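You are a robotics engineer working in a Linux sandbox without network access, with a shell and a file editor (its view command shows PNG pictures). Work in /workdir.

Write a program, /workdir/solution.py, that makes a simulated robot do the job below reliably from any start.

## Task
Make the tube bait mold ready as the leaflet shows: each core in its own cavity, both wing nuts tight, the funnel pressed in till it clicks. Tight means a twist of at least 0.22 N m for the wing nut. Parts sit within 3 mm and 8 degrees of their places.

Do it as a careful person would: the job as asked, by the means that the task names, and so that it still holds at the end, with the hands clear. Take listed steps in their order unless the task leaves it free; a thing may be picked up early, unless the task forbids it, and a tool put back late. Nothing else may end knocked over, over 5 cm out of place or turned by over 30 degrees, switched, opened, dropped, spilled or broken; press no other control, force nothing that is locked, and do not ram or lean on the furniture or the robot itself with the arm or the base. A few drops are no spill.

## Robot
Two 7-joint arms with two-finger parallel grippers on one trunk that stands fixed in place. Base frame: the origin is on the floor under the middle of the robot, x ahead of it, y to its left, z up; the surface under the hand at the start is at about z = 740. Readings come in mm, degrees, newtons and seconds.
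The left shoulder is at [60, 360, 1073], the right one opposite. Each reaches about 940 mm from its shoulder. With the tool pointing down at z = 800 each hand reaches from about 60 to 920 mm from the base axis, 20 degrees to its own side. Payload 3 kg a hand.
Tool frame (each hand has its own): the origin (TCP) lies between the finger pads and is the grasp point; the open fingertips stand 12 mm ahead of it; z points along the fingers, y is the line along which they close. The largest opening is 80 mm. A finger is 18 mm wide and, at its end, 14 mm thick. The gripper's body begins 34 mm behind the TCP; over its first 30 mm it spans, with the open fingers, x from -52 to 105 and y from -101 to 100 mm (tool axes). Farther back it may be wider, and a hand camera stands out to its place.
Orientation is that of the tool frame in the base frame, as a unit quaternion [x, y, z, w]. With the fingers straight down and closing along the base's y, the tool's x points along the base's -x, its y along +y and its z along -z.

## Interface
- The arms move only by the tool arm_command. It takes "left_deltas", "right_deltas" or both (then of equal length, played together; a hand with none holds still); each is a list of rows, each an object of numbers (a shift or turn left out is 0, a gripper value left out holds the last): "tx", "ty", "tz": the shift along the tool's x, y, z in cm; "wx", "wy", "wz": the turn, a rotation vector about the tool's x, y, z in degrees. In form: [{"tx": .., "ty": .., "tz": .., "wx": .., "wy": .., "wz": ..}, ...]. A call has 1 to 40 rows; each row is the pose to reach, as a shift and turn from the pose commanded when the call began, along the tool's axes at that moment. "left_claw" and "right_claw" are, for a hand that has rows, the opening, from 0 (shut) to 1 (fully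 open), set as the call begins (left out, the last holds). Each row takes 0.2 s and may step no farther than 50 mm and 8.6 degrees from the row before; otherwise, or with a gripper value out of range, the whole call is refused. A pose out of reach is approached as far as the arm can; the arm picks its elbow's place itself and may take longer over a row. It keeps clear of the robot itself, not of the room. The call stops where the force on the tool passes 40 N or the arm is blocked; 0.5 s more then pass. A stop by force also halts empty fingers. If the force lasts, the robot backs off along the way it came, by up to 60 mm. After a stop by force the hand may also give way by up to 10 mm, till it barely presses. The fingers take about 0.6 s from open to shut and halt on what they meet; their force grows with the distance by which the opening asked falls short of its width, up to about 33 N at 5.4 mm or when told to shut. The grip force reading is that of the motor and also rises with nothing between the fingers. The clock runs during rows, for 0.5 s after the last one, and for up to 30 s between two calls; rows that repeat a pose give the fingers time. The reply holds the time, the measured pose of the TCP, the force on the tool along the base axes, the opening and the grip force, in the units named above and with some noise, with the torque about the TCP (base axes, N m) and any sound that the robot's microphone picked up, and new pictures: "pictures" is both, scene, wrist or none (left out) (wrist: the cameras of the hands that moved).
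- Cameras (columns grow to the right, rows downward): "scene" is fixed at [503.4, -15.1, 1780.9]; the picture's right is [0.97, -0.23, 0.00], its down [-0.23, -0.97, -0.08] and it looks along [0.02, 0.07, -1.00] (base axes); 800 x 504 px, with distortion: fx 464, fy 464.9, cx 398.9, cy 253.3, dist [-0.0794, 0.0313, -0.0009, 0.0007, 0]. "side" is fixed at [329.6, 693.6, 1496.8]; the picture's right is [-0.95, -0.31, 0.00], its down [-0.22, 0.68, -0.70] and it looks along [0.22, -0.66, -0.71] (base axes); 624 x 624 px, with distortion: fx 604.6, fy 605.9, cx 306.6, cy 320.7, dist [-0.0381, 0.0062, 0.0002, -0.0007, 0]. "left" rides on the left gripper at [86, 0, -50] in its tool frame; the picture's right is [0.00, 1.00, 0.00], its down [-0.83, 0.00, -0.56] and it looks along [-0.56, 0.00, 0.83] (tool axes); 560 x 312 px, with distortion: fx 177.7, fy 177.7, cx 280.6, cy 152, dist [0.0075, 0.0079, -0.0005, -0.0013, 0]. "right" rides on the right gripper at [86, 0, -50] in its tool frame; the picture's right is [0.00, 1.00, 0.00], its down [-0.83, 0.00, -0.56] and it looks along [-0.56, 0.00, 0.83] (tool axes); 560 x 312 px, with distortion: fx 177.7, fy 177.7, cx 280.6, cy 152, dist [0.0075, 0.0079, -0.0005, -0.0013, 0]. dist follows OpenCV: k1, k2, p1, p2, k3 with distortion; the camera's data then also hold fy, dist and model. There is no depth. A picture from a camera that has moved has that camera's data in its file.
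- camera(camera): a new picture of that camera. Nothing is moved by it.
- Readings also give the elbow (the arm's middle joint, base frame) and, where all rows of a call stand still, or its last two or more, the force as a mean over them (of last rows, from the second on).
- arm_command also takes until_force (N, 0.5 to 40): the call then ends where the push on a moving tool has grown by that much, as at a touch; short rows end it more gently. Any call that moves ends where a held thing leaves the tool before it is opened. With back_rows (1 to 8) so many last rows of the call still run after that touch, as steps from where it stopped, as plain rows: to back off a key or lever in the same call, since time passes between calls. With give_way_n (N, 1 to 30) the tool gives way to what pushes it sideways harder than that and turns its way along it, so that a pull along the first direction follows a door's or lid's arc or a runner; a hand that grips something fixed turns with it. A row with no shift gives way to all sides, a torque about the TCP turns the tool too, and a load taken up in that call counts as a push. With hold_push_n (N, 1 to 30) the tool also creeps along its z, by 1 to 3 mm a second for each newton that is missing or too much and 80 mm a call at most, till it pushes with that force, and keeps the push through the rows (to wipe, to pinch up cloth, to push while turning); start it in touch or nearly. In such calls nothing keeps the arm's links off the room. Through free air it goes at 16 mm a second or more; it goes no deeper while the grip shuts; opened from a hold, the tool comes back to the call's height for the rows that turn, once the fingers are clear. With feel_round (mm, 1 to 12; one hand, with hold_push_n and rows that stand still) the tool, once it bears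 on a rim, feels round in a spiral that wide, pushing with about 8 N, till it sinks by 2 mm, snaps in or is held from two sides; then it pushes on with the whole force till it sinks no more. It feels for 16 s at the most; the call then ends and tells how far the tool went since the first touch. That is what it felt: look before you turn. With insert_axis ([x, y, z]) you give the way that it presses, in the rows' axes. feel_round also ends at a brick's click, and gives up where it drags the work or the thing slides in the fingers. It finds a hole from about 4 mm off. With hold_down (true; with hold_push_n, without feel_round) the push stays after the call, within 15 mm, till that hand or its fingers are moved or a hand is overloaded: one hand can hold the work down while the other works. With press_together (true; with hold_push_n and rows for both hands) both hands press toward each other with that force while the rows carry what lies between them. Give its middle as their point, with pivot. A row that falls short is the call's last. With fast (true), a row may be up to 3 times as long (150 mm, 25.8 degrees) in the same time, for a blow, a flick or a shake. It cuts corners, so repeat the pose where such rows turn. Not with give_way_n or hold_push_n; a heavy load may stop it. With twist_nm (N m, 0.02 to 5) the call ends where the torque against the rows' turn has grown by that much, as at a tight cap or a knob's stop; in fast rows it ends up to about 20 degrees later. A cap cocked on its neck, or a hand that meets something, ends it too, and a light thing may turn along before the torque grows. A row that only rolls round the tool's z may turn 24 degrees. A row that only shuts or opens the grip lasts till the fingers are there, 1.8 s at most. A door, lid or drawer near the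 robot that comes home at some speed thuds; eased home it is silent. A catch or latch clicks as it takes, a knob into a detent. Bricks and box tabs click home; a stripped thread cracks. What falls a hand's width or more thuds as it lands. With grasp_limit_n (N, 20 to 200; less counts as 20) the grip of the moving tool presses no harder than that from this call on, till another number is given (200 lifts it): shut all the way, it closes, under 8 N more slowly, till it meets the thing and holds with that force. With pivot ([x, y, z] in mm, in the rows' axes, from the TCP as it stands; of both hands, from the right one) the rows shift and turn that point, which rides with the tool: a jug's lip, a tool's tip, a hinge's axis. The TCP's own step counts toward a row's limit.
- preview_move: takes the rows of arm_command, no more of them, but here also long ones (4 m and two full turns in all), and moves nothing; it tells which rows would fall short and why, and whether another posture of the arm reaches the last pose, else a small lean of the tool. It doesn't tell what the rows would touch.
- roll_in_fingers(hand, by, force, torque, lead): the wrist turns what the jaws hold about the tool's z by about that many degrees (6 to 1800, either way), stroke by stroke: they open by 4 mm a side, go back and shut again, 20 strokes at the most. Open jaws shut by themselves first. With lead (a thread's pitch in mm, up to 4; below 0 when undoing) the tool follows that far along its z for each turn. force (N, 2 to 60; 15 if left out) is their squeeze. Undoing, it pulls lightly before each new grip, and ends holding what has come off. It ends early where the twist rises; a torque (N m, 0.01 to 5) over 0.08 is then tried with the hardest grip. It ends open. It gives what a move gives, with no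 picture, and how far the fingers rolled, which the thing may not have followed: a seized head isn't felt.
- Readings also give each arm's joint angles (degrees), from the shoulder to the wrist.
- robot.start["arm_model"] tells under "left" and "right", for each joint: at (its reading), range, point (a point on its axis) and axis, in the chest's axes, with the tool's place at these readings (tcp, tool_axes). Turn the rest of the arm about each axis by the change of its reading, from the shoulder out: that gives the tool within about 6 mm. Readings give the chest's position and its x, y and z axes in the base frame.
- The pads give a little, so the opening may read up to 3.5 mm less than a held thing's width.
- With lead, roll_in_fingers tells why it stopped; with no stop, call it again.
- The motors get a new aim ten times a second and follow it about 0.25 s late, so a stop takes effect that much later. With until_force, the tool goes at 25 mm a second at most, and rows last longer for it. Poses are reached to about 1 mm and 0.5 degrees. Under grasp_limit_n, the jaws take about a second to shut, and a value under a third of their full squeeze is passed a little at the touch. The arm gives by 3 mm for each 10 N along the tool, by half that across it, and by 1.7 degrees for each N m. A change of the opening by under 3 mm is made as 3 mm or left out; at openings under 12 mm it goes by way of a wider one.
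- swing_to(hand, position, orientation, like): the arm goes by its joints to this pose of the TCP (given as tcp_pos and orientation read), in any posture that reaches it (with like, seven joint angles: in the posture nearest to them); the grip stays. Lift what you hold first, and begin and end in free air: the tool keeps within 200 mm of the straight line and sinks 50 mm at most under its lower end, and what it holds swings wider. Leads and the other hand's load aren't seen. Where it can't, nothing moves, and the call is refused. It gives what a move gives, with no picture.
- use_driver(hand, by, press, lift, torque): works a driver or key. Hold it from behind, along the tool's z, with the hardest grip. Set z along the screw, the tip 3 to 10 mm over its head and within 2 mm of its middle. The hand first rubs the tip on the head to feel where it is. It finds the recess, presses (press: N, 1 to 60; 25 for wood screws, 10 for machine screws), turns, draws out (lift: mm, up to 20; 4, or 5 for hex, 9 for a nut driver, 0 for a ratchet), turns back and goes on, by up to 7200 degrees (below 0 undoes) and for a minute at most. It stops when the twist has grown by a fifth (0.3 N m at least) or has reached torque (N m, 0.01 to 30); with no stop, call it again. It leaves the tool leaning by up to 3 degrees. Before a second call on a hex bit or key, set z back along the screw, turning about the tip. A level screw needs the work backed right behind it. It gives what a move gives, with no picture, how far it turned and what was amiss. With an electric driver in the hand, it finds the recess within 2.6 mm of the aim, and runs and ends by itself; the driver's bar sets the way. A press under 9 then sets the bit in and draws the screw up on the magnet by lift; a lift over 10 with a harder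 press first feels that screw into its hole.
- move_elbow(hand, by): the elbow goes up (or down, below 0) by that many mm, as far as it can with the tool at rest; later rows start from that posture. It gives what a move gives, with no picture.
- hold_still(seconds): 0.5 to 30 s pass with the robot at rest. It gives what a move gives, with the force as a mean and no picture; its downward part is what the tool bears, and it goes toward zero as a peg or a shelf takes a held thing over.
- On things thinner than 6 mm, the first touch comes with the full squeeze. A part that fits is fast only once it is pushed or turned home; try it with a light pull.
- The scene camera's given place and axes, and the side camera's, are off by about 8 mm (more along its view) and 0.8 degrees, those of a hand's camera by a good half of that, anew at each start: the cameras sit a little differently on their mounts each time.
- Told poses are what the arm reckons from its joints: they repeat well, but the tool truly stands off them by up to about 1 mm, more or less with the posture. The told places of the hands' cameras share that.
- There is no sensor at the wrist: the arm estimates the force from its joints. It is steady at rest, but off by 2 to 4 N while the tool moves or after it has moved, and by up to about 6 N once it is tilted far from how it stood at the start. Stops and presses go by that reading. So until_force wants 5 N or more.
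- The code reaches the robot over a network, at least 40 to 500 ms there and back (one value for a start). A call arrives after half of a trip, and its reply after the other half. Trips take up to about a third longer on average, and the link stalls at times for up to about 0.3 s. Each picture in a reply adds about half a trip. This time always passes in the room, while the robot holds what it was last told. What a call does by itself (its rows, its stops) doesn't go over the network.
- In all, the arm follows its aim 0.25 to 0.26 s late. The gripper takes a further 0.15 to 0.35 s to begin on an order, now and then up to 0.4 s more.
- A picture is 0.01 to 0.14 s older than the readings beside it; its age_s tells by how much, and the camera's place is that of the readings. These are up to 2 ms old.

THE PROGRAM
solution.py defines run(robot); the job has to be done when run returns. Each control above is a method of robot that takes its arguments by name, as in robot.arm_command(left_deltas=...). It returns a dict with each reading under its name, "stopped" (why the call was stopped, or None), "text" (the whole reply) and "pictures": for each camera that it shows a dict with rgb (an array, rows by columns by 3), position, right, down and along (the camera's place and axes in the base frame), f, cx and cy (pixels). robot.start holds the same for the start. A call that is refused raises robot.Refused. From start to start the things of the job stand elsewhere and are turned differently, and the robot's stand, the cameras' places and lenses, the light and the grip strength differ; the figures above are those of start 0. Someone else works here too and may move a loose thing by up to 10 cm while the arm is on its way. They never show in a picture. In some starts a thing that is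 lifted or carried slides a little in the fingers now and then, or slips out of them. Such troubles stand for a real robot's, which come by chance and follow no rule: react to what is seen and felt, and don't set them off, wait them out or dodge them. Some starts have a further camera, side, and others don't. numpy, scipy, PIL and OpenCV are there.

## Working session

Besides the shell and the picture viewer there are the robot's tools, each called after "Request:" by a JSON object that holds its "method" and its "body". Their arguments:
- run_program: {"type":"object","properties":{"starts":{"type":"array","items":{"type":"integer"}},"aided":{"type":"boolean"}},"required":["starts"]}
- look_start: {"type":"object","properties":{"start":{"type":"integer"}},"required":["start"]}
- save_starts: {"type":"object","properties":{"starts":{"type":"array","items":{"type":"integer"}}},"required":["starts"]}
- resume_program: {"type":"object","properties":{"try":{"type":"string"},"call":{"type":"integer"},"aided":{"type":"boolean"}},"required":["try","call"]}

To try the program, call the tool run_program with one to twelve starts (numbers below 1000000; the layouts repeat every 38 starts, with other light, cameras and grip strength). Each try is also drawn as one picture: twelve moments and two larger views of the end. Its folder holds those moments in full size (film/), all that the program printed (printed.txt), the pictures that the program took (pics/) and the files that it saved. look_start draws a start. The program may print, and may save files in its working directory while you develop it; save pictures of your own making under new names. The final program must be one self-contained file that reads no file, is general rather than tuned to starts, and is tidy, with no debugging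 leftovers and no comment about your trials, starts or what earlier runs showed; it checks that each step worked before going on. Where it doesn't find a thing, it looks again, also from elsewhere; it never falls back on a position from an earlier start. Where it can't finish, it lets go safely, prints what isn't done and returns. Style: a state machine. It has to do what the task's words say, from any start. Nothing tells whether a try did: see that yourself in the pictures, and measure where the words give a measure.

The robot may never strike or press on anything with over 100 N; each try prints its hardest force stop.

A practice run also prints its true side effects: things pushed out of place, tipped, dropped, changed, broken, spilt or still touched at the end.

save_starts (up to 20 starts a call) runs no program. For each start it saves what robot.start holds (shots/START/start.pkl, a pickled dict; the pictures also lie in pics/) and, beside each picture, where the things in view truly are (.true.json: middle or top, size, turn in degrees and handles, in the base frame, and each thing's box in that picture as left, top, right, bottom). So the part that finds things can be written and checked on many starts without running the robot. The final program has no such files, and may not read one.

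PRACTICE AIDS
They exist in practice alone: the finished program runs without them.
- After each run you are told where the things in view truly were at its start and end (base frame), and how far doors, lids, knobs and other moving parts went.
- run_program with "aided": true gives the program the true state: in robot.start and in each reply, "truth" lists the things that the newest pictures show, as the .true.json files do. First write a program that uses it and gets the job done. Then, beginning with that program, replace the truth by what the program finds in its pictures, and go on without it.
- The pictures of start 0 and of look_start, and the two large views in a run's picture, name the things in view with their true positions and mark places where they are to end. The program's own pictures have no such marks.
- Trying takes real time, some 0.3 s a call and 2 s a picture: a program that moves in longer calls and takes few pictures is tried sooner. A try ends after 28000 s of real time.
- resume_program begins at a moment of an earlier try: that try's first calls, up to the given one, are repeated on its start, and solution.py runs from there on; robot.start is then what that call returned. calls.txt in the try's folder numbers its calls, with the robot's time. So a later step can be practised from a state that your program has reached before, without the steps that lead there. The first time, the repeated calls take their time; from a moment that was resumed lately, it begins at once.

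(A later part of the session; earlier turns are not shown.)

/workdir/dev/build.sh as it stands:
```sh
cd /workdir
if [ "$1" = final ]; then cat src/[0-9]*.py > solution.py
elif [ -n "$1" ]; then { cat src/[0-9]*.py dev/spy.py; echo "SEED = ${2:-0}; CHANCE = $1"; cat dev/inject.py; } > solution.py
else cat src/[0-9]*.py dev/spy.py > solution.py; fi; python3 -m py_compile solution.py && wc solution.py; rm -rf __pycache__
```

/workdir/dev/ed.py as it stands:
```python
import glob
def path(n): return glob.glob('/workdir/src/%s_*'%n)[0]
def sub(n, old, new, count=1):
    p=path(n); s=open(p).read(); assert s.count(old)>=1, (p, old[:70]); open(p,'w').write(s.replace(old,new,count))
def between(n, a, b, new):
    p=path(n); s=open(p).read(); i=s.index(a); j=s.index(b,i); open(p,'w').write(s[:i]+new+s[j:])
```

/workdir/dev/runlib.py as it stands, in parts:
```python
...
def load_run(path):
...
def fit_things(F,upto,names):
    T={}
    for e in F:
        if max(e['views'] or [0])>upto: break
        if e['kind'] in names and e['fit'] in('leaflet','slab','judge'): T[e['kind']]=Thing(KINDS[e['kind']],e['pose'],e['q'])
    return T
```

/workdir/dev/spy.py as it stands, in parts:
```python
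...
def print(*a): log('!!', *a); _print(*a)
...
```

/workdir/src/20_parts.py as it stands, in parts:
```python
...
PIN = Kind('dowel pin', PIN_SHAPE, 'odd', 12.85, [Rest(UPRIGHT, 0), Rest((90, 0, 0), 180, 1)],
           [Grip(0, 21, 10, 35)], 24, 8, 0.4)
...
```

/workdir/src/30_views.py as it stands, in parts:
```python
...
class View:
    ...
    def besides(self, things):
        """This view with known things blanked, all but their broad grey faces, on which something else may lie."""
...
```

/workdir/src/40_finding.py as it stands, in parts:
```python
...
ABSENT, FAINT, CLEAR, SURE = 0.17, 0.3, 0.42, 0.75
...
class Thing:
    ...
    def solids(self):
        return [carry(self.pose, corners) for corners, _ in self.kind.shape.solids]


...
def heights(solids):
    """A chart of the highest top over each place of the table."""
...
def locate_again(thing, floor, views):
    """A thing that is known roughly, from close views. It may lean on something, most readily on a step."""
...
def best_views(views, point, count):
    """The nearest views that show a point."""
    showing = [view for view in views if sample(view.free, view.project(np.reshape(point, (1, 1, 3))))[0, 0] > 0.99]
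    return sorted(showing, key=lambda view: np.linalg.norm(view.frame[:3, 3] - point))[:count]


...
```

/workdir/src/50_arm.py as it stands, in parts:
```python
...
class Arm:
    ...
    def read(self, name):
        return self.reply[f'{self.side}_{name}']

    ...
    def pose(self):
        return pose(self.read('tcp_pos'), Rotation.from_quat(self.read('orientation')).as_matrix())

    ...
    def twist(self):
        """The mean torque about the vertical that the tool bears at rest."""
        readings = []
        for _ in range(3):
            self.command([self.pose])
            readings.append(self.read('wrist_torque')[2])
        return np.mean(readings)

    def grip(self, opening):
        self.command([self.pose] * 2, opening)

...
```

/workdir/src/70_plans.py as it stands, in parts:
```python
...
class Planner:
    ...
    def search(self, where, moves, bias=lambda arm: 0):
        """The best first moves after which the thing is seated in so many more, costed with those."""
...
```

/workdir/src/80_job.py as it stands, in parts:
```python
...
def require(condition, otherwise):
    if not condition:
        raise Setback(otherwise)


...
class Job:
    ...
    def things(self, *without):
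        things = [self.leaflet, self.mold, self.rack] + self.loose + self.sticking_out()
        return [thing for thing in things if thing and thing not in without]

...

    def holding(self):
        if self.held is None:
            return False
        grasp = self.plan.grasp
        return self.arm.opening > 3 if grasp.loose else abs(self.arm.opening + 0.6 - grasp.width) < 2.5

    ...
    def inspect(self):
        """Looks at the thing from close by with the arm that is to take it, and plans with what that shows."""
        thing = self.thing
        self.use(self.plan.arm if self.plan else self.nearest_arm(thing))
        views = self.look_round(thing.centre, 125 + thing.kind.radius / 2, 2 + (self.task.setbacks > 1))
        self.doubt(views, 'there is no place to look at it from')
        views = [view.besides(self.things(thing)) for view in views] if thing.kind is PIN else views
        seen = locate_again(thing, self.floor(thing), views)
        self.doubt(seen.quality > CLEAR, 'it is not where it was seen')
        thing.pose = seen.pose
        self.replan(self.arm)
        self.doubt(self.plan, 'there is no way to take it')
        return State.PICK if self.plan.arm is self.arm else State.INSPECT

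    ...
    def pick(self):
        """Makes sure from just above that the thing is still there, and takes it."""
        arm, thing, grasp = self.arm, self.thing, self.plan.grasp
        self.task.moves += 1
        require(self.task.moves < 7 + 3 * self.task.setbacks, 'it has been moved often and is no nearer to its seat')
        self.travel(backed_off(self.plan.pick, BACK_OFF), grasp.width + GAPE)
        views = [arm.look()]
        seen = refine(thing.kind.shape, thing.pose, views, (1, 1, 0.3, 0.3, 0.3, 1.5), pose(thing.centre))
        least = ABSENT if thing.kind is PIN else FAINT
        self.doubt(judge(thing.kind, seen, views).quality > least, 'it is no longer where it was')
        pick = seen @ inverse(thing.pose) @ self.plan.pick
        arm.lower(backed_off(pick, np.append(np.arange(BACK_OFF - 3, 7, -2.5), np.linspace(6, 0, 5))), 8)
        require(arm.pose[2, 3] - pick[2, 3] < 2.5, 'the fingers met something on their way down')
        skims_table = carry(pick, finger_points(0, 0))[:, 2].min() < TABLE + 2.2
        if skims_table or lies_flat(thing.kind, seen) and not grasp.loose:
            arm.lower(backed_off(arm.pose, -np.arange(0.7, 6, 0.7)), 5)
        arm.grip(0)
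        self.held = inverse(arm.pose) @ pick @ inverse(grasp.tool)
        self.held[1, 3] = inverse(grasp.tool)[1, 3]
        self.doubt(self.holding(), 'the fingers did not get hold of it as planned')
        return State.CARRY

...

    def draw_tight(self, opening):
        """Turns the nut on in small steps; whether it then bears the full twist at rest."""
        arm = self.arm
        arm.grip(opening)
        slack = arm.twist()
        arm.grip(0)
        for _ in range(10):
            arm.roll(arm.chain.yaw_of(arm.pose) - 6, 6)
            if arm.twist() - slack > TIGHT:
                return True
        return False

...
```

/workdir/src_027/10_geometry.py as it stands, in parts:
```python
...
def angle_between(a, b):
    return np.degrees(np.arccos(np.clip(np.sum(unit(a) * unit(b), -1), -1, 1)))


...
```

View /workdir/view/a.png

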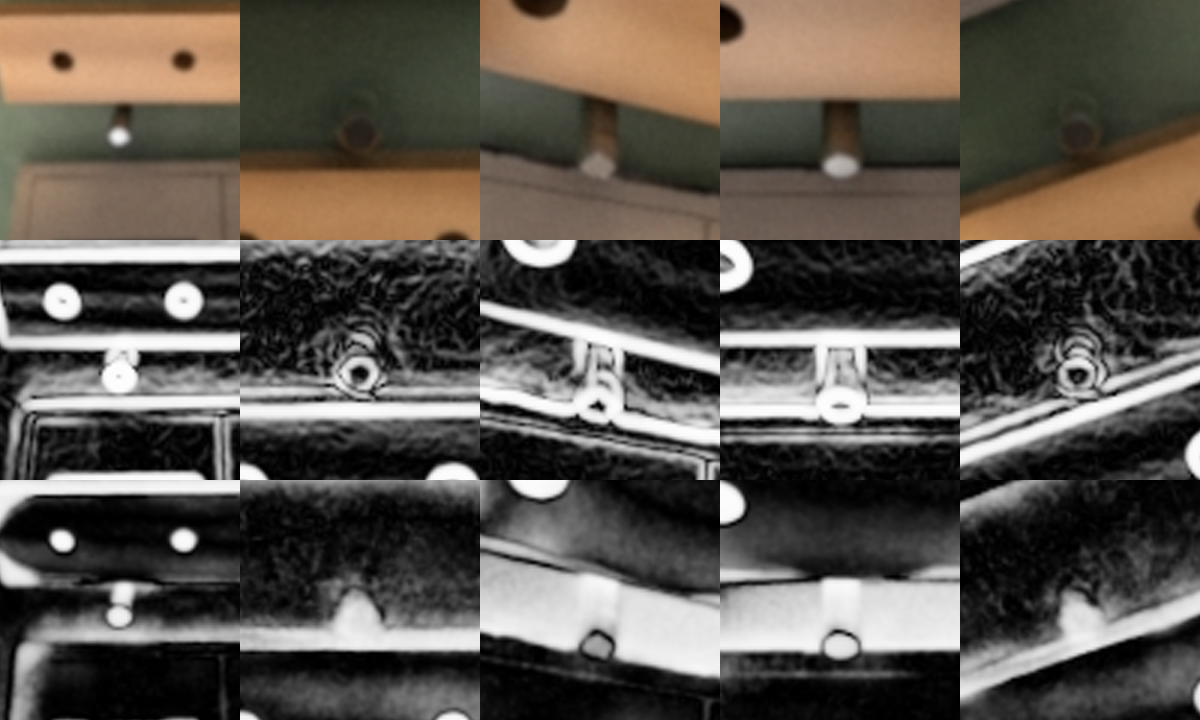

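```bash
cd /workdir && python3 - <<'E'
exec(open('dev/ed.py').read())
sub('80',"""        views = [view.besides(self.things(thing)) for view in views] if thing.kind is PIN else views
        seen = locate_again(thing, self.floor(thing), views)
""","""        seen = self.sight_pin(views) if thing.kind is PIN else locate_again(thing, self.floor(thing), views)
""")
sub('80',"""    def holding(self):
""","""    def sight_pin(self, close):
        \"\"\"The loose pin in close views. In the hand's shadow it may hardly show; then the survey's count, too.\"\"\"
        pin, floor = self.thing, self.floor(self.thing)
        views = [view.besides(self.things(pin)) for view in close + best_views(self.views, pin.centre, 3)]
        seen = locate_again(pin, floor, views[:len(close)])
        if seen.quality < SURE:
            seen = max(seen, locate_again(pin, floor, views), key=lambda match: match.quality)
        return seen

    def holding(self):
""")
sub('80',"""            arm.grip(0)
            require(13 < arm.opening < 20, 'the fingers did not get hold of its hub')
""","""            self.grip_hub()
""")
sub('80',"""    def draw_tight(self, opening):
""","""    def grip_hub(self):
        self.arm.grip(0)
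        require(13 < self.arm.opening < 20, 'the fingers did not get hold of its hub')

    def draw_tight(self, opening):
""")
sub('80',"""        slack = arm.twist()
        arm.grip(0)
""","""        slack = arm.twist()
        self.grip_hub()
""")
E
python3 - <<'E'
exec(open('/workdir/dev/runlib.py').read())
V,F=load_run('/workdir/runs/030_start115')
T=fit_things(F,53,('leaflet','rack','lower half')); known=list(T.values())
floor=heights([T['rack'].solids[0]])
for close,far in (((54,55),(13,10,12)),((79,80),(63,60,62))):
    pin=[Thing(PIN,e['pose'],e['q']) for e in F if e['fit']=='found' and e['kind']=='dowel pin' and e['views']==list(far)][0]
    views=[V[n].besides(known) for n in close+far]
    for vs in views[:2],views:
        s=locate_again(pin,floor,vs); print(s.centre,angle_between(s.pose[:3,2],Z),s.quality)
E
grep -h "^      c.*claw': 0.0" runs/030_start1*/out.txt | wc -l; python3 - <<'E'
import glob,re
W=[]
for f in sorted(glob.glob('/workdir/runs/02[2-9]_*/out.txt')+glob.glob('/workdir/runs/030_*/out.txt')):
    on=False
    for l in open(f):
        if l.startswith('TIGHTEN'): on=True
        elif re.match(r'[A-Z]',l): on=False
        elif on and "claw': 0.0}" in l: W.append(float(re.search(r' w (\S+)',l).group(1)))
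import collections; print(sorted(collections.Counter(W).items()))
E
```

```text
[ 850.67 -351.25  752.83] 0.0019438792926344543 0.322287324818665
[ 850.33 -351.27  753.01] 0.0018084223775706378 0.5466826260744653
[ 850.15 -351.1   753.05] 0.001645599480371038 0.39129716346021315
[ 850.19 -351.09  753.08] 0.0024404090336067118 0.6175952918739972
360
[(13.7, 1), (13.8, 14), (13.9, 33), (14.0, 23), (14.1, 24), (14.2, 51), (14.3, 48), (14.4, 14), (14.5, 2), (14.6, 26), (14.7, 26), (14.8, 69), (14.9, 26), (15.0, 150), (15.1, 176), (15.2, 96), (15.3, 5), (15.4, 8), (38.8, 1)]
```

```bash
cd /workdir && sed -i 's/require(13 < self.arm.opening < 20/require(11.5 < self.arm.opening < 20/' src/80_job.py && python3 - <<'E'
import glob,re,collections
import numpy as np
D=collections.defaultdict(list)
for f in sorted(glob.glob('/workdir/runs/02[2-9]_*/out.txt')+glob.glob('/workdir/runs/030_*/out.txt')):
    st=''
    for l in open(f):
        if re.match(r'[A-Z]',l): st=l.split()[0]; nm=l.split('  [')[0].split()[-1]
        m=re.match(r'   plan \w+ cost .*?(loose)? w (\S+) pick',l)
        if m: w=float(m.group(2)); loose='loose' in l
        if st in('CARRY','SEAT') and l.startswith('      c') and 'claw' not in l and not loose and 'stopped' not in l:
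            o=float(re.search(r' w (\S+)',l).group(1))
            if abs(o-w)<5: D[nm,w].append(o-w)
for k,v in sorted(D.items()): print(k,len(v),np.percentile(v,[0,1,50,99,100]).round(1))
E
sh dev/build.sh
```

```text
('core', 16.0) 619 [-1.3 -1.2 -0.8  0.   0. ]
('funnel', 25.5) 182 [-1.  -1.  -0.5  0.   0. ]
('funnel', 39.0) 6 [-3.  -3.  -2.9 -2.8 -2.8]
('half', 22.0) 121 [-0.7 -0.7 -0.4 -0.3 -0.3]
('nut', 10.0) 1 [0.4 0.4 0.4 0.4 0.4]
('nut', 15.0) 253 [-0.4 -0.4  0.1  0.2  0.2]
('nut', 39.0) 225 [-2.1 -2.  -0.5  0.1  0.1]
('pin', 10.0) 450 [-1.8 -1.8 -1.2 -0.9 -0.4]
  2102  12469 103715 solution.py
```

Request:
{"method": "run_program", "body": {"starts": [123,124,125,126,127,128,129,130], "aided": true}}

```text
start 123: the program ran to its end; ended at 2000 s after 721 calls; force stops 0; side effects: none; picture: runs/031_start123/film.png
truly, at the start (base frame, mm): mold core middle [875.0, 313.0, 751.0], turned -89.0 degrees; mold core middle [777.0, 178.0, 751.0], turned -25.0 degrees; mold core middle [572.0, 189.0, 751.0], turned 63.0 degrees; mold core middle [697.0, 113.0, 751.0], turned -47.0 degrees; dowel pin middle [822.0, -222.0, 753.0], turned -56.0 degrees; dowel pin middle [884.0, -293.0, 753.0], turned -63.0 degrees; upper mold half middle [572.0, -134.0, 763.0], turned 68.0 degrees; wing nut middle [842.0, -149.0, 748.0], turned -62.0 degrees; wing nut middle [723.0, -226.0, 748.0], turned 3.0 degrees; sprue funnel middle [915.0, -360.0, 751.0], turned 21.0 degrees; pin rack middle [815.0, -330.0, 748.0], turned -90.0 degrees
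truly, at the end (base frame, mm): mold core middle [701.0, -28.0, 771.0], turned -90.0 degrees; mold core middle [703.0, -56.0, 771.0], turned -90.0 degrees; mold core middle [706.0, -84.0, 771.0], turned -90.0 degrees; mold core middle [709.0, -112.0, 771.0], turned -90.0 degrees; dowel pin middle [750.0, -2.0, 770.0], turned 2.0 degrees; dowel pin middle [750.0, -138.0, 770.0], turned -79.0 degrees; upper mold half middle [721.0, -70.0, 791.0], turned -90.0 degrees; wing nut middle [714.0, -2.0, 795.0], turned 3.0 degrees; wing nut middle [714.0, -138.0, 795.0], turned -164.0 degrees; sprue funnel middle [755.0, -70.0, 791.0], turned 102.0 degrees
second dowel pin: it has slipped
funnel: it has slipped
The mold is ready.

start 124: the program ran to its end; ended at 1407 s after 603 calls; force stops 0; side effects: none; picture: runs/031_start124/film.png
truly, at the start (base frame, mm): mold core middle [473.0, 127.0, 751.0], turned -130.0 degrees; mold core middle [809.0, 296.0, 751.0], turned 66.0 degrees; mold core middle [683.0, 368.0, 751.0], turned 73.0 degrees; mold core middle [539.0, 237.0, 751.0], turned -53.0 degrees; dowel pin middle [735.0, -309.0, 753.0], turned -33.0 degrees; dowel pin middle [610.0, -227.0, 753.0], turned -3.0 degrees; upper mold half middle [639.0, -104.0, 763.0], turned -103.0 degrees; wing nut middle [793.0, 121.0, 748.0], turned -157.0 degrees; wing nut middle [499.0, -154.0, 748.0], turned 84.0 degrees; sprue funnel middle [569.0, 175.0, 751.0], turned 66.0 degrees; pin rack middle [765.0, -130.0, 748.0], turned -90.0 degrees
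truly, at the end (base frame, mm): mold core middle [651.0, 172.0, 771.0], turned -90.0 degrees; mold core middle [653.0, 144.0, 771.0], turned -90.0 degrees; mold core middle [656.0, 116.0, 771.0], turned -91.0 degrees; mold core middle [658.0, 89.0, 771.0], turned -89.0 degrees; dowel pin middle [700.0, 62.0, 770.0], turned 177.0 degrees; dowel pin middle [700.0, 198.0, 770.0], turned -142.0 degrees; upper mold half middle [670.0, 131.0, 791.0], turned -90.0 degrees; wing nut middle [664.0, 198.0, 795.0], turned -15.0 degrees; wing nut middle [664.0, 62.0, 795.0], turned 170.0 degrees; sprue funnel middle [704.0, 131.0, 791.0], turned 157.0 degrees
The mold is ready.

start 125: the program ran to its end; ended at 1518 s after 633 calls; force stops 0; side effects: none; picture: runs/031_start125/film.png
truly, at the start (base frame, mm): mold core middle [567.0, 2.0, 751.0], turned 128.0 degrees; mold core middle [870.0, 72.0, 751.0], turned -114.0 degrees; mold core middle [617.0, -107.0, 751.0], turned 17.0 degrees; mold core middle [724.0, 185.0, 751.0], turned 29.0 degrees; dowel pin middle [553.0, 48.0, 753.0], turned 178.0 degrees; dowel pin middle [883.0, -82.0, 753.0], turned -150.0 degrees; upper mold half middle [642.0, -255.0, 763.0], turned 72.0 degrees; wing nut middle [703.0, -392.0, 748.0], turned 84.0 degrees; wing nut middle [532.0, -223.0, 748.0], turned -136.0 degrees; sprue funnel middle [822.0, -42.0, 751.0], turned 95.0 degrees
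truly, at the end (base frame, mm): mold core middle [701.0, 22.0, 771.0], turned -90.0 degrees; mold core middle [704.0, -6.0, 771.0], turned -91.0 degrees; mold core middle [706.0, -34.0, 771.0], turned -89.0 degrees; mold core middle [709.0, -62.0, 771.0], turned -91.0 degrees; dowel pin middle [750.0, -88.0, 770.0], turned 148.0 degrees; dowel pin middle [750.0, 48.0, 770.0], turned -135.0 degrees; upper mold half middle [720.0, -21.0, 791.0], turned -90.0 degrees; wing nut middle [714.0, -88.0, 795.0], turned -146.0 degrees; wing nut middle [714.0, 48.0, 795.0], turned 37.0 degrees; sprue funnel middle [754.0, -20.0, 791.0], turned -28.0 degrees
red core: it is not where it was seen
The mold is ready.

start 126: the program ran to its end; ended at 1458 s after 640 calls; force stops 0; side effects: none; picture: runs/031_start126/film.png
truly, at the start (base frame, mm): mold core middle [439.0, 252.0, 751.0], turned -56.0 degrees; mold core middle [691.0, 182.0, 751.0], turned -28.0 degrees; mold core middle [636.0, 232.0, 751.0], turned -2.0 degrees; mold core middle [643.0, 377.0, 751.0], turned 86.0 degrees; dowel pin middle [740.0, 19.0, 753.0], turned 4.0 degrees; dowel pin middle [686.0, -85.0, 753.0], turned 37.0 degrees; upper mold half middle [576.0, -345.0, 763.0], turned -44.0 degrees; wing nut middle [442.0, 145.0, 748.0], turned 150.0 degrees; wing nut middle [444.0, -181.0, 748.0], turned -88.0 degrees; sprue funnel middle [444.0, -69.0, 751.0], turned -155.0 degrees; pin rack middle [715.0, -230.0, 748.0], turned -90.0 degrees
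truly, at the end (base frame, mm): mold core middle [601.0, 73.0, 771.0], turned -90.0 degrees; mold core middle [604.0, 44.0, 771.0], turned -92.0 degrees; mold core middle [606.0, 16.0, 771.0], turned -90.0 degrees; mold core middle [609.0, -12.0, 771.0], turned -90.0 degrees; dowel pin middle [650.0, 98.0, 770.0], turned 79.0 degrees; dowel pin middle [650.0, -38.0, 770.0], turned -173.0 degrees; upper mold half middle [620.0, 30.0, 791.0], turned -90.0 degrees; wing nut middle [614.0, 98.0, 795.0], turned 15.0 degrees; wing nut middle [614.0, -38.0, 795.0], turned -157.0 degrees; sprue funnel middle [654.0, 30.0, 791.0], turned -180.0 degrees
The mold is ready.

start 127: the program ran to its end; ended at 2727 s after 1029 calls; force stops 0; side effects: none; picture: runs/031_start127/film.png
truly, at the start (base frame, mm): mold core middle [545.0, 156.0, 751.0], turned -171.0 degrees; mold core middle [800.0, 37.0, 751.0], turned 66.0 degrees; mold core middle [550.0, 283.0, 751.0], turned -162.0 degrees; mold core middle [673.0, 284.0, 751.0], turned -143.0 degrees; dowel pin middle [464.0, -237.0, 753.0], turned -49.0 degrees; dowel pin middle [874.0, -306.0, 753.0], turned -167.0 degrees; upper mold half middle [563.0, -257.0, 763.0], turned -102.0 degrees; wing nut middle [511.0, 15.0, 748.0], turned -66.0 degrees; wing nut middle [776.0, -164.0, 748.0], turned 8.0 degrees; sprue funnel middle [834.0, -77.0, 751.0], turned 127.0 degrees; pin rack middle [765.0, -280.0, 748.0], turned -90.0 degrees
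truly, at the end (base frame, mm): mold core middle [651.0, 22.0, 771.0], turned -90.0 degrees; mold core middle [654.0, -6.0, 771.0], turned -90.0 degrees; mold core middle [656.0, -34.0, 771.0], turned -90.0 degrees; mold core middle [659.0, -62.0, 771.0], turned -90.0 degrees; dowel pin middle [700.0, 48.0, 770.0], turned 102.0 degrees; dowel pin middle [700.0, -88.0, 770.0], turned -32.0 degrees; upper mold half middle [670.0, -20.0, 791.0], turned -90.0 degrees; wing nut middle [664.0, 48.0, 795.0], turned 127.0 degrees; wing nut middle [664.0, -88.0, 795.0], turned 124.0 degrees; sprue funnel middle [704.0, -20.0, 791.0], turned 141.0 degrees
yellow core: it has slipped
blue core: it has slipped
blue core: it has slipped
first wing nut: it has slipped
first wing nut: it has slipped
first wing nut: it has slipped
The mold is ready.

start 128: the program ran to its end; ended at 1578 s after 667 calls; force stops 0; side effects: none; picture: runs/031_start128/film.png
truly, at the start (base frame, mm): mold core middle [451.0, 239.0, 751.0], turned 160.0 degrees; mold core middle [587.0, 222.0, 751.0], turned -76.0 degrees; mold core middle [501.0, 378.0, 751.0], turned -109.0 degrees; mold core middle [718.0, 333.0, 751.0], turned -56.0 degrees; dowel pin middle [511.0, -55.0, 753.0], turned 161.0 degrees; dowel pin middle [728.0, -77.0, 753.0], turned -111.0 degrees; upper mold half middle [582.0, -215.0, 763.0], turned 171.0 degrees; wing nut middle [446.0, -270.0, 748.0], turned 104.0 degrees; wing nut middle [747.0, -11.0, 748.0], turned 46.0 degrees; sprue funnel middle [439.0, -340.0, 751.0], turned 177.0 degrees; pin rack middle [715.0, -230.0, 748.0], turned -90.0 degrees; mold leaflet middle [917.0, 106.0, 873.0], turned -90.0 degrees
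truly, at the end (base frame, mm): mold core middle [601.0, 73.0, 771.0], turned -90.0 degrees; mold core middle [603.0, 44.0, 771.0], turned -90.0 degrees; mold core middle [606.0, 16.0, 771.0], turned -90.0 degrees; mold core middle [609.0, -12.0, 771.0], turned -91.0 degrees; dowel pin middle [650.0, -38.0, 770.0], turned -168.0 degrees; dowel pin middle [650.0, 98.0, 770.0], turned 36.0 degrees; upper mold half middle [621.0, 30.0, 791.0], turned -90.0 degrees; wing nut middle [614.0, -38.0, 795.0], turned -16.0 degrees; wing nut middle [614.0, 98.0, 795.0], turned -178.0 degrees; sprue funnel middle [655.0, 30.0, 791.0], turned -179.0 degrees
upper half: it has slipped
first wing nut: it has slipped
The mold is ready.

start 129: the program ran to its end; ended at 1413 s after 595 calls; force stops 0; side effects: none; picture: runs/031_start129/film.png
truly, at the start (base frame, mm): mold core middle [718.0, 249.0, 751.0], turned 120.0 degrees; mold core middle [551.0, 112.0, 751.0], turned 137.0 degrees; mold core middle [710.0, 345.0, 751.0], turned 58.0 degrees; mold core middle [645.0, 162.0, 751.0], turned 86.0 degrees; dowel pin middle [834.0, -190.0, 753.0], turned -162.0 degrees; dowel pin middle [777.0, -5.0, 753.0], turned -19.0 degrees; upper mold half middle [603.0, -368.0, 763.0], turned -13.0 degrees; wing nut middle [589.0, -48.0, 748.0], turned 33.0 degrees; wing nut middle [556.0, -144.0, 748.0], turned 179.0 degrees; sprue funnel middle [789.0, 73.0, 751.0], turned 35.0 degrees; pin rack middle [765.0, -280.0, 748.0], turned -90.0 degrees
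truly, at the end (base frame, mm): mold core middle [651.0, 22.0, 771.0], turned -90.0 degrees; mold core middle [654.0, -6.0, 771.0], turned -90.0 degrees; mold core middle [656.0, -34.0, 771.0], turned -90.0 degrees; mold core middle [658.0, -62.0, 771.0], turned -90.0 degrees; dowel pin middle [700.0, -88.0, 770.0], turned -9.0 degrees; dowel pin middle [700.0, 48.0, 770.0], turned -4.0 degrees; upper mold half middle [670.0, -19.0, 791.0], turned -90.0 degrees; wing nut middle [664.0, 48.0, 795.0], turned -163.0 degrees; wing nut middle [664.0, -88.0, 795.0], turned -177.0 degrees; sprue funnel middle [704.0, -19.0, 791.0], turned -147.0 degrees
The mold is ready.

start 130: the program ran to its end; ended at 2253 s after 890 calls; force stops 0; side effects: none; picture: runs/031_start130/film.png
truly, at the start (base frame, mm): mold core middle [404.0, 1.0, 751.0], turned 23.0 degrees; mold core middle [672.0, -76.0, 751.0], turned 7.0 degrees; mold core middle [424.0, 221.0, 751.0], turned 85.0 degrees; mold core middle [491.0, 230.0, 751.0], turned 3.0 degrees; dowel pin middle [636.0, -18.0, 753.0], turned -34.0 degrees; dowel pin middle [738.0, -189.0, 753.0], turned -163.0 degrees; upper mold half middle [558.0, -299.0, 763.0], turned -100.0 degrees; wing nut middle [528.0, -441.0, 748.0], turned -150.0 degrees; wing nut middle [753.0, -241.0, 748.0], turned -136.0 degrees; sprue funnel middle [420.0, -279.0, 751.0], turned 123.0 degrees; pin rack middle [665.0, -280.0, 748.0], turned -90.0 degrees; mold leaflet middle [876.0, 88.0, 873.0], turned -99.0 degrees
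truly, at the end (base frame, mm): mold core middle [551.0, 22.0, 771.0], turned -90.0 degrees; mold core middle [553.0, -6.0, 771.0], turned -90.0 degrees; mold core middle [556.0, -34.0, 771.0], turned -90.0 degrees; mold core middle [558.0, -62.0, 771.0], turned -90.0 degrees; dowel pin middle [600.0, 48.0, 770.0], turned 146.0 degrees; dowel pin middle [600.0, -88.0, 770.0], turned -59.0 degrees; upper mold half middle [570.0, -20.0, 791.0], turned -90.0 degrees; wing nut middle [564.0, -88.0, 795.0], turned -34.0 degrees; wing nut middle [564.0, 48.0, 795.0], turned -21.0 degrees; sprue funnel middle [604.0, -21.0, 791.0], turned -14.0 degrees; pin rack middle [665.0, -280.0, 748.0], turned -90.0 degrees
red core: it has slipped
red core: it has slipped
yellow core: it has slipped
The mold is ready.
```

Request:
{"method": "run_program", "body": {"starts": [131,132,133,134,135,136,137,172], "aided": true}}

```text
start 131: the program ran to its end; ended at 1997 s after 761 calls; force stops 0; side effects: none; picture: runs/032_start131/film.png
truly, at the start (base frame, mm): mold core middle [476.0, -48.0, 751.0], turned 168.0 degrees; mold core middle [582.0, 108.0, 751.0], turned 66.0 degrees; mold core middle [556.0, 261.0, 751.0], turned 148.0 degrees; mold core middle [699.0, 226.0, 751.0], turned 17.0 degrees; dowel pin middle [843.0, 122.0, 753.0], turned -23.0 degrees; dowel pin middle [859.0, -399.0, 753.0], turned 91.0 degrees; upper mold half middle [595.0, -250.0, 763.0], turned 125.0 degrees; wing nut middle [858.0, -257.0, 748.0], turned -110.0 degrees; wing nut middle [565.0, -47.0, 748.0], turned 40.0 degrees; sprue funnel middle [769.0, -17.0, 751.0], turned 30.0 degrees; pin rack middle [765.0, -280.0, 748.0], turned -90.0 degrees
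truly, at the end (base frame, mm): mold core middle [651.0, 22.0, 771.0], turned -91.0 degrees; mold core middle [653.0, -6.0, 771.0], turned -90.0 degrees; mold core middle [656.0, -34.0, 771.0], turned -90.0 degrees; mold core middle [658.0, -62.0, 771.0], turned -90.0 degrees; dowel pin middle [700.0, 48.0, 770.0], turned -143.0 degrees; dowel pin middle [700.0, -87.0, 770.0], turned -104.0 degrees; upper mold half middle [670.0, -19.0, 791.0], turned -90.0 degrees; wing nut middle [664.0, -88.0, 795.0], turned -11.0 degrees; wing nut middle [664.0, 48.0, 795.0], turned 178.0 degrees; sprue funnel middle [704.0, -19.0, 791.0], turned -177.0 degrees
red core: it is not where it was seen
second wing nut: it has slipped
funnel: it has slipped
The mold is ready.

start 132: the program ran to its end; ended at 1582 s after 628 calls; force stops 0; side effects: none; picture: runs/032_start132/film.png
truly, at the start (base frame, mm): mold core middle [470.0, -14.0, 751.0], turned -64.0 degrees; mold core middle [797.0, 197.0, 751.0], turned 80.0 degrees; mold core middle [753.0, -50.0, 751.0], turned 134.0 degrees; mold core middle [737.0, 63.0, 751.0], turned -21.0 degrees; dowel pin middle [825.0, -37.0, 753.0], turned -90.0 degrees; dowel pin middle [446.0, -374.0, 753.0], turned -114.0 degrees; upper mold half middle [508.0, -245.0, 763.0], turned 168.0 degrees; wing nut middle [545.0, 133.0, 748.0], turned 178.0 degrees; wing nut middle [534.0, -356.0, 748.0], turned -42.0 degrees; sprue funnel middle [758.0, -149.0, 751.0], turned 95.0 degrees; pin rack middle [715.0, -280.0, 748.0], turned -90.0 degrees
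truly, at the end (base frame, mm): mold core middle [601.0, 22.0, 771.0], turned -90.0 degrees; mold core middle [603.0, -6.0, 771.0], turned -90.0 degrees; mold core middle [606.0, -34.0, 771.0], turned -90.0 degrees; mold core middle [609.0, -62.0, 771.0], turned -90.0 degrees; dowel pin middle [650.0, 48.0, 770.0], turned 45.0 degrees; dowel pin middle [650.0, -88.0, 770.0], turned -145.0 degrees; upper mold half middle [619.0, -20.0, 791.0], turned -90.0 degrees; wing nut middle [614.0, 48.0, 795.0], turned -48.0 degrees; wing nut middle [614.0, -88.0, 795.0], turned -52.0 degrees; sprue funnel middle [653.0, -20.0, 791.0], turned 179.0 degrees
green core: it is not where it was seen
The mold is ready.

start 133: the program ran to its end; ended at 1396 s after 586 calls; force stops 0; side effects: none; picture: runs/032_start133/film.png
truly, at the start (base frame, mm): mold core middle [751.0, 231.0, 751.0], turned 40.0 degrees; mold core middle [803.0, 403.0, 751.0], turned -35.0 degrees; mold core middle [675.0, 269.0, 751.0], turned -85.0 degrees; mold core middle [863.0, 167.0, 751.0], turned -57.0 degrees; dowel pin middle [796.0, -346.0, 753.0], turned -122.0 degrees; dowel pin middle [627.0, 6.0, 753.0], turned -56.0 degrees; upper mold half middle [730.0, -247.0, 763.0], turned -23.0 degrees; wing nut middle [688.0, 165.0, 748.0], turned -2.0 degrees; wing nut middle [658.0, 102.0, 748.0], turned -168.0 degrees; sprue funnel middle [907.0, -369.0, 751.0], turned -64.0 degrees
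truly, at the end (base frame, mm): mold core middle [751.0, 73.0, 771.0], turned -90.0 degrees; mold core middle [753.0, 44.0, 771.0], turned -91.0 degrees; mold core middle [756.0, 16.0, 771.0], turned -90.0 degrees; mold core middle [759.0, -12.0, 771.0], turned -89.0 degrees; dowel pin middle [800.0, -38.0, 770.0], turned -47.0 degrees; dowel pin middle [800.0, 98.0, 770.0], turned -53.0 degrees; upper mold half middle [770.0, 31.0, 791.0], turned -90.0 degrees; wing nut middle [764.0, 98.0, 795.0], turned -93.0 degrees; wing nut middle [764.0, -38.0, 795.0], turned 99.0 degrees; sprue funnel middle [804.0, 31.0, 791.0], turned -165.0 degrees
red core: it is not where it was seen
The mold is ready.

start 134: the program ran to its end; ended at 2709 s after 967 calls; force stops 0; side effects: none; picture: runs/032_start134/film.png
truly, at the start (base frame, mm): mold core middle [561.0, 185.0, 751.0], turned -47.0 degrees; mold core middle [543.0, -21.0, 751.0], turned -112.0 degrees; mold core middle [613.0, -168.0, 751.0], turned -145.0 degrees; mold core middle [852.0, 61.0, 751.0], turned -155.0 degrees; dowel pin middle [782.0, -227.0, 753.0], turned 73.0 degrees; dowel pin middle [527.0, -233.0, 753.0], turned 15.0 degrees; upper mold half middle [678.0, -377.0, 763.0], turned -119.0 degrees; wing nut middle [879.0, -27.0, 748.0], turned 130.0 degrees; wing nut middle [806.0, -456.0, 748.0], turned 158.0 degrees; sprue funnel middle [844.0, -125.0, 751.0], turned -133.0 degrees
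truly, at the end (base frame, mm): mold core middle [701.0, -28.0, 771.0], turned -90.0 degrees; mold core middle [703.0, -56.0, 771.0], turned -90.0 degrees; mold core middle [706.0, -84.0, 771.0], turned -90.0 degrees; mold core middle [709.0, -112.0, 771.0], turned -90.0 degrees; dowel pin middle [750.0, -2.0, 770.0], turned 134.0 degrees; dowel pin middle [750.0, -138.0, 770.0], turned -121.0 degrees; upper mold half middle [721.0, -69.0, 791.0], turned -90.0 degrees; wing nut middle [907.0, -4.0, 748.0], turned -54.0 degrees; wing nut middle [806.0, -456.0, 748.0], turned 158.0 degrees; sprue funnel middle [598.0, 125.0, 751.0], turned -105.0 degrees
first wing nut: the fingers did not get hold of it as planned
first wing nut: the fingers met something on their way down
first wing nut: the fingers met something on their way down
first wing nut: the fingers met something on their way down
first wing nut: the fingers met something on their way down
first wing nut: the fingers met something on their way down
first wing nut: the fingers met something on their way down
first wing nut: the fingers met something on their way down
first wing nut: the fingers met something on their way down
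first wing nut: there is no way to take it
first wing nut: the fingers met something on their way down
first wing nut: the fingers did not get hold of it as planned
Not done: first wing nut, second wing nut, funnel.

start 135: the program ran to its end; ended at 2238 s after 818 calls; force stops 0; side effects: none; picture: runs/032_start135/film.png
truly, at the start (base frame, mm): mold core middle [733.0, 211.0, 751.0], turned -2.0 degrees; mold core middle [731.0, 5.0, 751.0], turned 77.0 degrees; mold core middle [739.0, -97.0, 751.0], turned -144.0 degrees; mold core middle [520.0, 76.0, 751.0], turned 131.0 degrees; dowel pin middle [616.0, 136.0, 753.0], turned -125.0 degrees; dowel pin middle [693.0, -140.0, 753.0], turned 45.0 degrees; upper mold half middle [473.0, -334.0, 763.0], turned 82.0 degrees; wing nut middle [568.0, -271.0, 748.0], turned -11.0 degrees; wing nut middle [502.0, -88.0, 748.0], turned 57.0 degrees; sprue funnel middle [777.0, -289.0, 751.0], turned 117.0 degrees; pin rack middle [715.0, -280.0, 748.0], turned -90.0 degrees; mold leaflet middle [888.0, 19.0, 873.0], turned -93.0 degrees
truly, at the end (base frame, mm): mold core middle [601.0, 22.0, 771.0], turned -91.0 degrees; mold core middle [604.0, -5.0, 771.0], turned -89.0 degrees; mold core middle [606.0, -34.0, 771.0], turned -89.0 degrees; mold core middle [609.0, -62.0, 771.0], turned -91.0 degrees; dowel pin middle [650.0, 48.0, 770.0], turned 26.0 degrees; dowel pin middle [650.0, -88.0, 770.0], turned -150.0 degrees; upper mold half middle [620.0, -19.0, 791.0], turned -90.0 degrees; wing nut middle [614.0, -88.0, 795.0], turned 166.0 degrees; wing nut middle [614.0, 48.0, 795.0], turned 0.0 degrees; sprue funnel middle [654.0, -19.0, 791.0], turned -57.0 degrees
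red core: it has slipped
green core: it has slipped
first wing nut: it has slipped
first wing nut: it has slipped
second wing nut: it is not where it was seen
The mold is ready.

start 136: the program ran to its end; ended at 1417 s after 563 calls; force stops 0; side effects: none; picture: runs/032_start136/film.png
truly, at the start (base frame, mm): mold core middle [788.0, 123.0, 751.0], turned 114.0 degrees; mold core middle [813.0, 174.0, 751.0], turned 91.0 degrees; mold core middle [683.0, 152.0, 751.0], turned 27.0 degrees; mold core middle [680.0, 326.0, 751.0], turned 74.0 degrees; dowel pin middle [628.0, 89.0, 753.0], turned -93.0 degrees; dowel pin middle [607.0, -335.0, 753.0], turned -4.0 degrees; upper mold half middle [646.0, -188.0, 763.0], turned 174.0 degrees; wing nut middle [575.0, -287.0, 748.0], turned 145.0 degrees; wing nut middle [684.0, -287.0, 748.0], turned -41.0 degrees; sprue funnel middle [614.0, -418.0, 751.0], turned -125.0 degrees; pin rack middle [815.0, -280.0, 748.0], turned -90.0 degrees
truly, at the end (base frame, mm): mold core middle [701.0, 22.0, 771.0], turned -90.0 degrees; mold core middle [703.0, -6.0, 771.0], turned -90.0 degrees; mold core middle [706.0, -34.0, 771.0], turned -90.0 degrees; mold core middle [709.0, -62.0, 771.0], turned -90.0 degrees; dowel pin middle [750.0, 49.0, 770.0], turned -98.0 degrees; dowel pin middle [750.0, -88.0, 770.0], turned 161.0 degrees; upper mold half middle [721.0, -19.0, 791.0], turned -90.0 degrees; wing nut middle [714.0, -88.0, 795.0], turned -179.0 degrees; wing nut middle [714.0, 48.0, 795.0], turned 3.0 degrees; sprue funnel middle [755.0, -19.0, 791.0], turned -179.0 degrees
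The mold is ready.

start 137: the program ran to its end; ended at 1424 s after 591 calls; force stops 0; side effects: none; picture: runs/032_start137/film.png
truly, at the start (base frame, mm): mold core middle [772.0, 199.0, 751.0], turned 99.0 degrees; mold core middle [621.0, 134.0, 751.0], turned -151.0 degrees; mold core middle [520.0, -65.0, 751.0], turned 148.0 degrees; mold core middle [516.0, 269.0, 751.0], turned 165.0 degrees; dowel pin middle [547.0, 14.0, 753.0], turned 134.0 degrees; dowel pin middle [579.0, -159.0, 753.0], turned 119.0 degrees; upper mold half middle [538.0, -402.0, 763.0], turned 84.0 degrees; wing nut middle [754.0, -106.0, 748.0], turned 28.0 degrees; wing nut middle [508.0, 86.0, 748.0], turned -93.0 degrees; sprue funnel middle [851.0, -253.0, 751.0], turned 136.0 degrees; pin rack middle [765.0, -280.0, 748.0], turned -90.0 degrees
truly, at the end (base frame, mm): mold core middle [651.0, 22.0, 771.0], turned -90.0 degrees; mold core middle [654.0, -6.0, 771.0], turned -90.0 degrees; mold core middle [656.0, -34.0, 771.0], turned -90.0 degrees; mold core middle [658.0, -62.0, 771.0], turned -90.0 degrees; dowel pin middle [700.0, 48.0, 770.0], turned 30.0 degrees; dowel pin middle [700.0, -88.0, 770.0], turned 164.0 degrees; upper mold half middle [670.0, -20.0, 791.0], turned -90.0 degrees; wing nut middle [664.0, -88.0, 795.0], turned 177.0 degrees; wing nut middle [664.0, 48.0, 795.0], turned 20.0 degrees; sprue funnel middle [704.0, -20.0, 791.0], turned 169.0 degrees
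The mold is ready.

start 172: the program ran to its end; ended at 2410 s after 919 calls; force stops 0; side effects: none; picture: runs/032_start172/film.png
truly, at the start (base frame, mm): mold core middle [561.0, 185.0, 751.0], turned -47.0 degrees; mold core middle [543.0, -20.0, 751.0], turned -112.0 degrees; mold core middle [613.0, -168.0, 751.0], turned -145.0 degrees; mold core middle [852.0, 61.0, 751.0], turned -155.0 degrees; dowel pin middle [782.0, -227.0, 753.0], turned 73.0 degrees; dowel pin middle [527.0, -232.0, 753.0], turned 15.0 degrees; upper mold half middle [678.0, -377.0, 763.0], turned -119.0 degrees; wing nut middle [879.0, -26.0, 748.0], turned 130.0 degrees; wing nut middle [806.0, -456.0, 748.0], turned 158.0 degrees; sprue funnel middle [844.0, -125.0, 751.0], turned -133.0 degrees
truly, at the end (base frame, mm): mold core middle [701.0, -28.0, 771.0], turned -90.0 degrees; mold core middle [703.0, -56.0, 771.0], turned -90.0 degrees; mold core middle [706.0, -84.0, 771.0], turned -90.0 degrees; mold core middle [708.0, -112.0, 771.0], turned -90.0 degrees; dowel pin middle [750.0, -2.0, 770.0], turned 164.0 degrees; dowel pin middle [750.0, -138.0, 770.0], turned 14.0 degrees; upper mold half middle [721.0, -69.0, 791.0], turned -90.0 degrees; wing nut middle [901.0, -11.0, 748.0], turned -104.0 degrees; wing nut middle [806.0, -456.0, 748.0], turned 158.0 degrees; sprue funnel middle [595.0, 139.0, 751.0], turned -159.0 degrees
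first wing nut: the fingers did not get hold of it as planned
first wing nut: there is no way to take it
first wing nut: the fingers met something on their way down
first wing nut: the fingers met something on their way down
first wing nut: the fingers met something on their way down
first wing nut: the fingers met something on their way down
first wing nut: the fingers met something on their way down
first wing nut: the fingers met something on their way down
first wing nut: the fingers met something on their way down
first wing nut: the fingers met something on their way down
first wing nut: the fingers met something on their way down
first wing nut: there is no way to take it
Not done: first wing nut, second wing nut, funnel.
```

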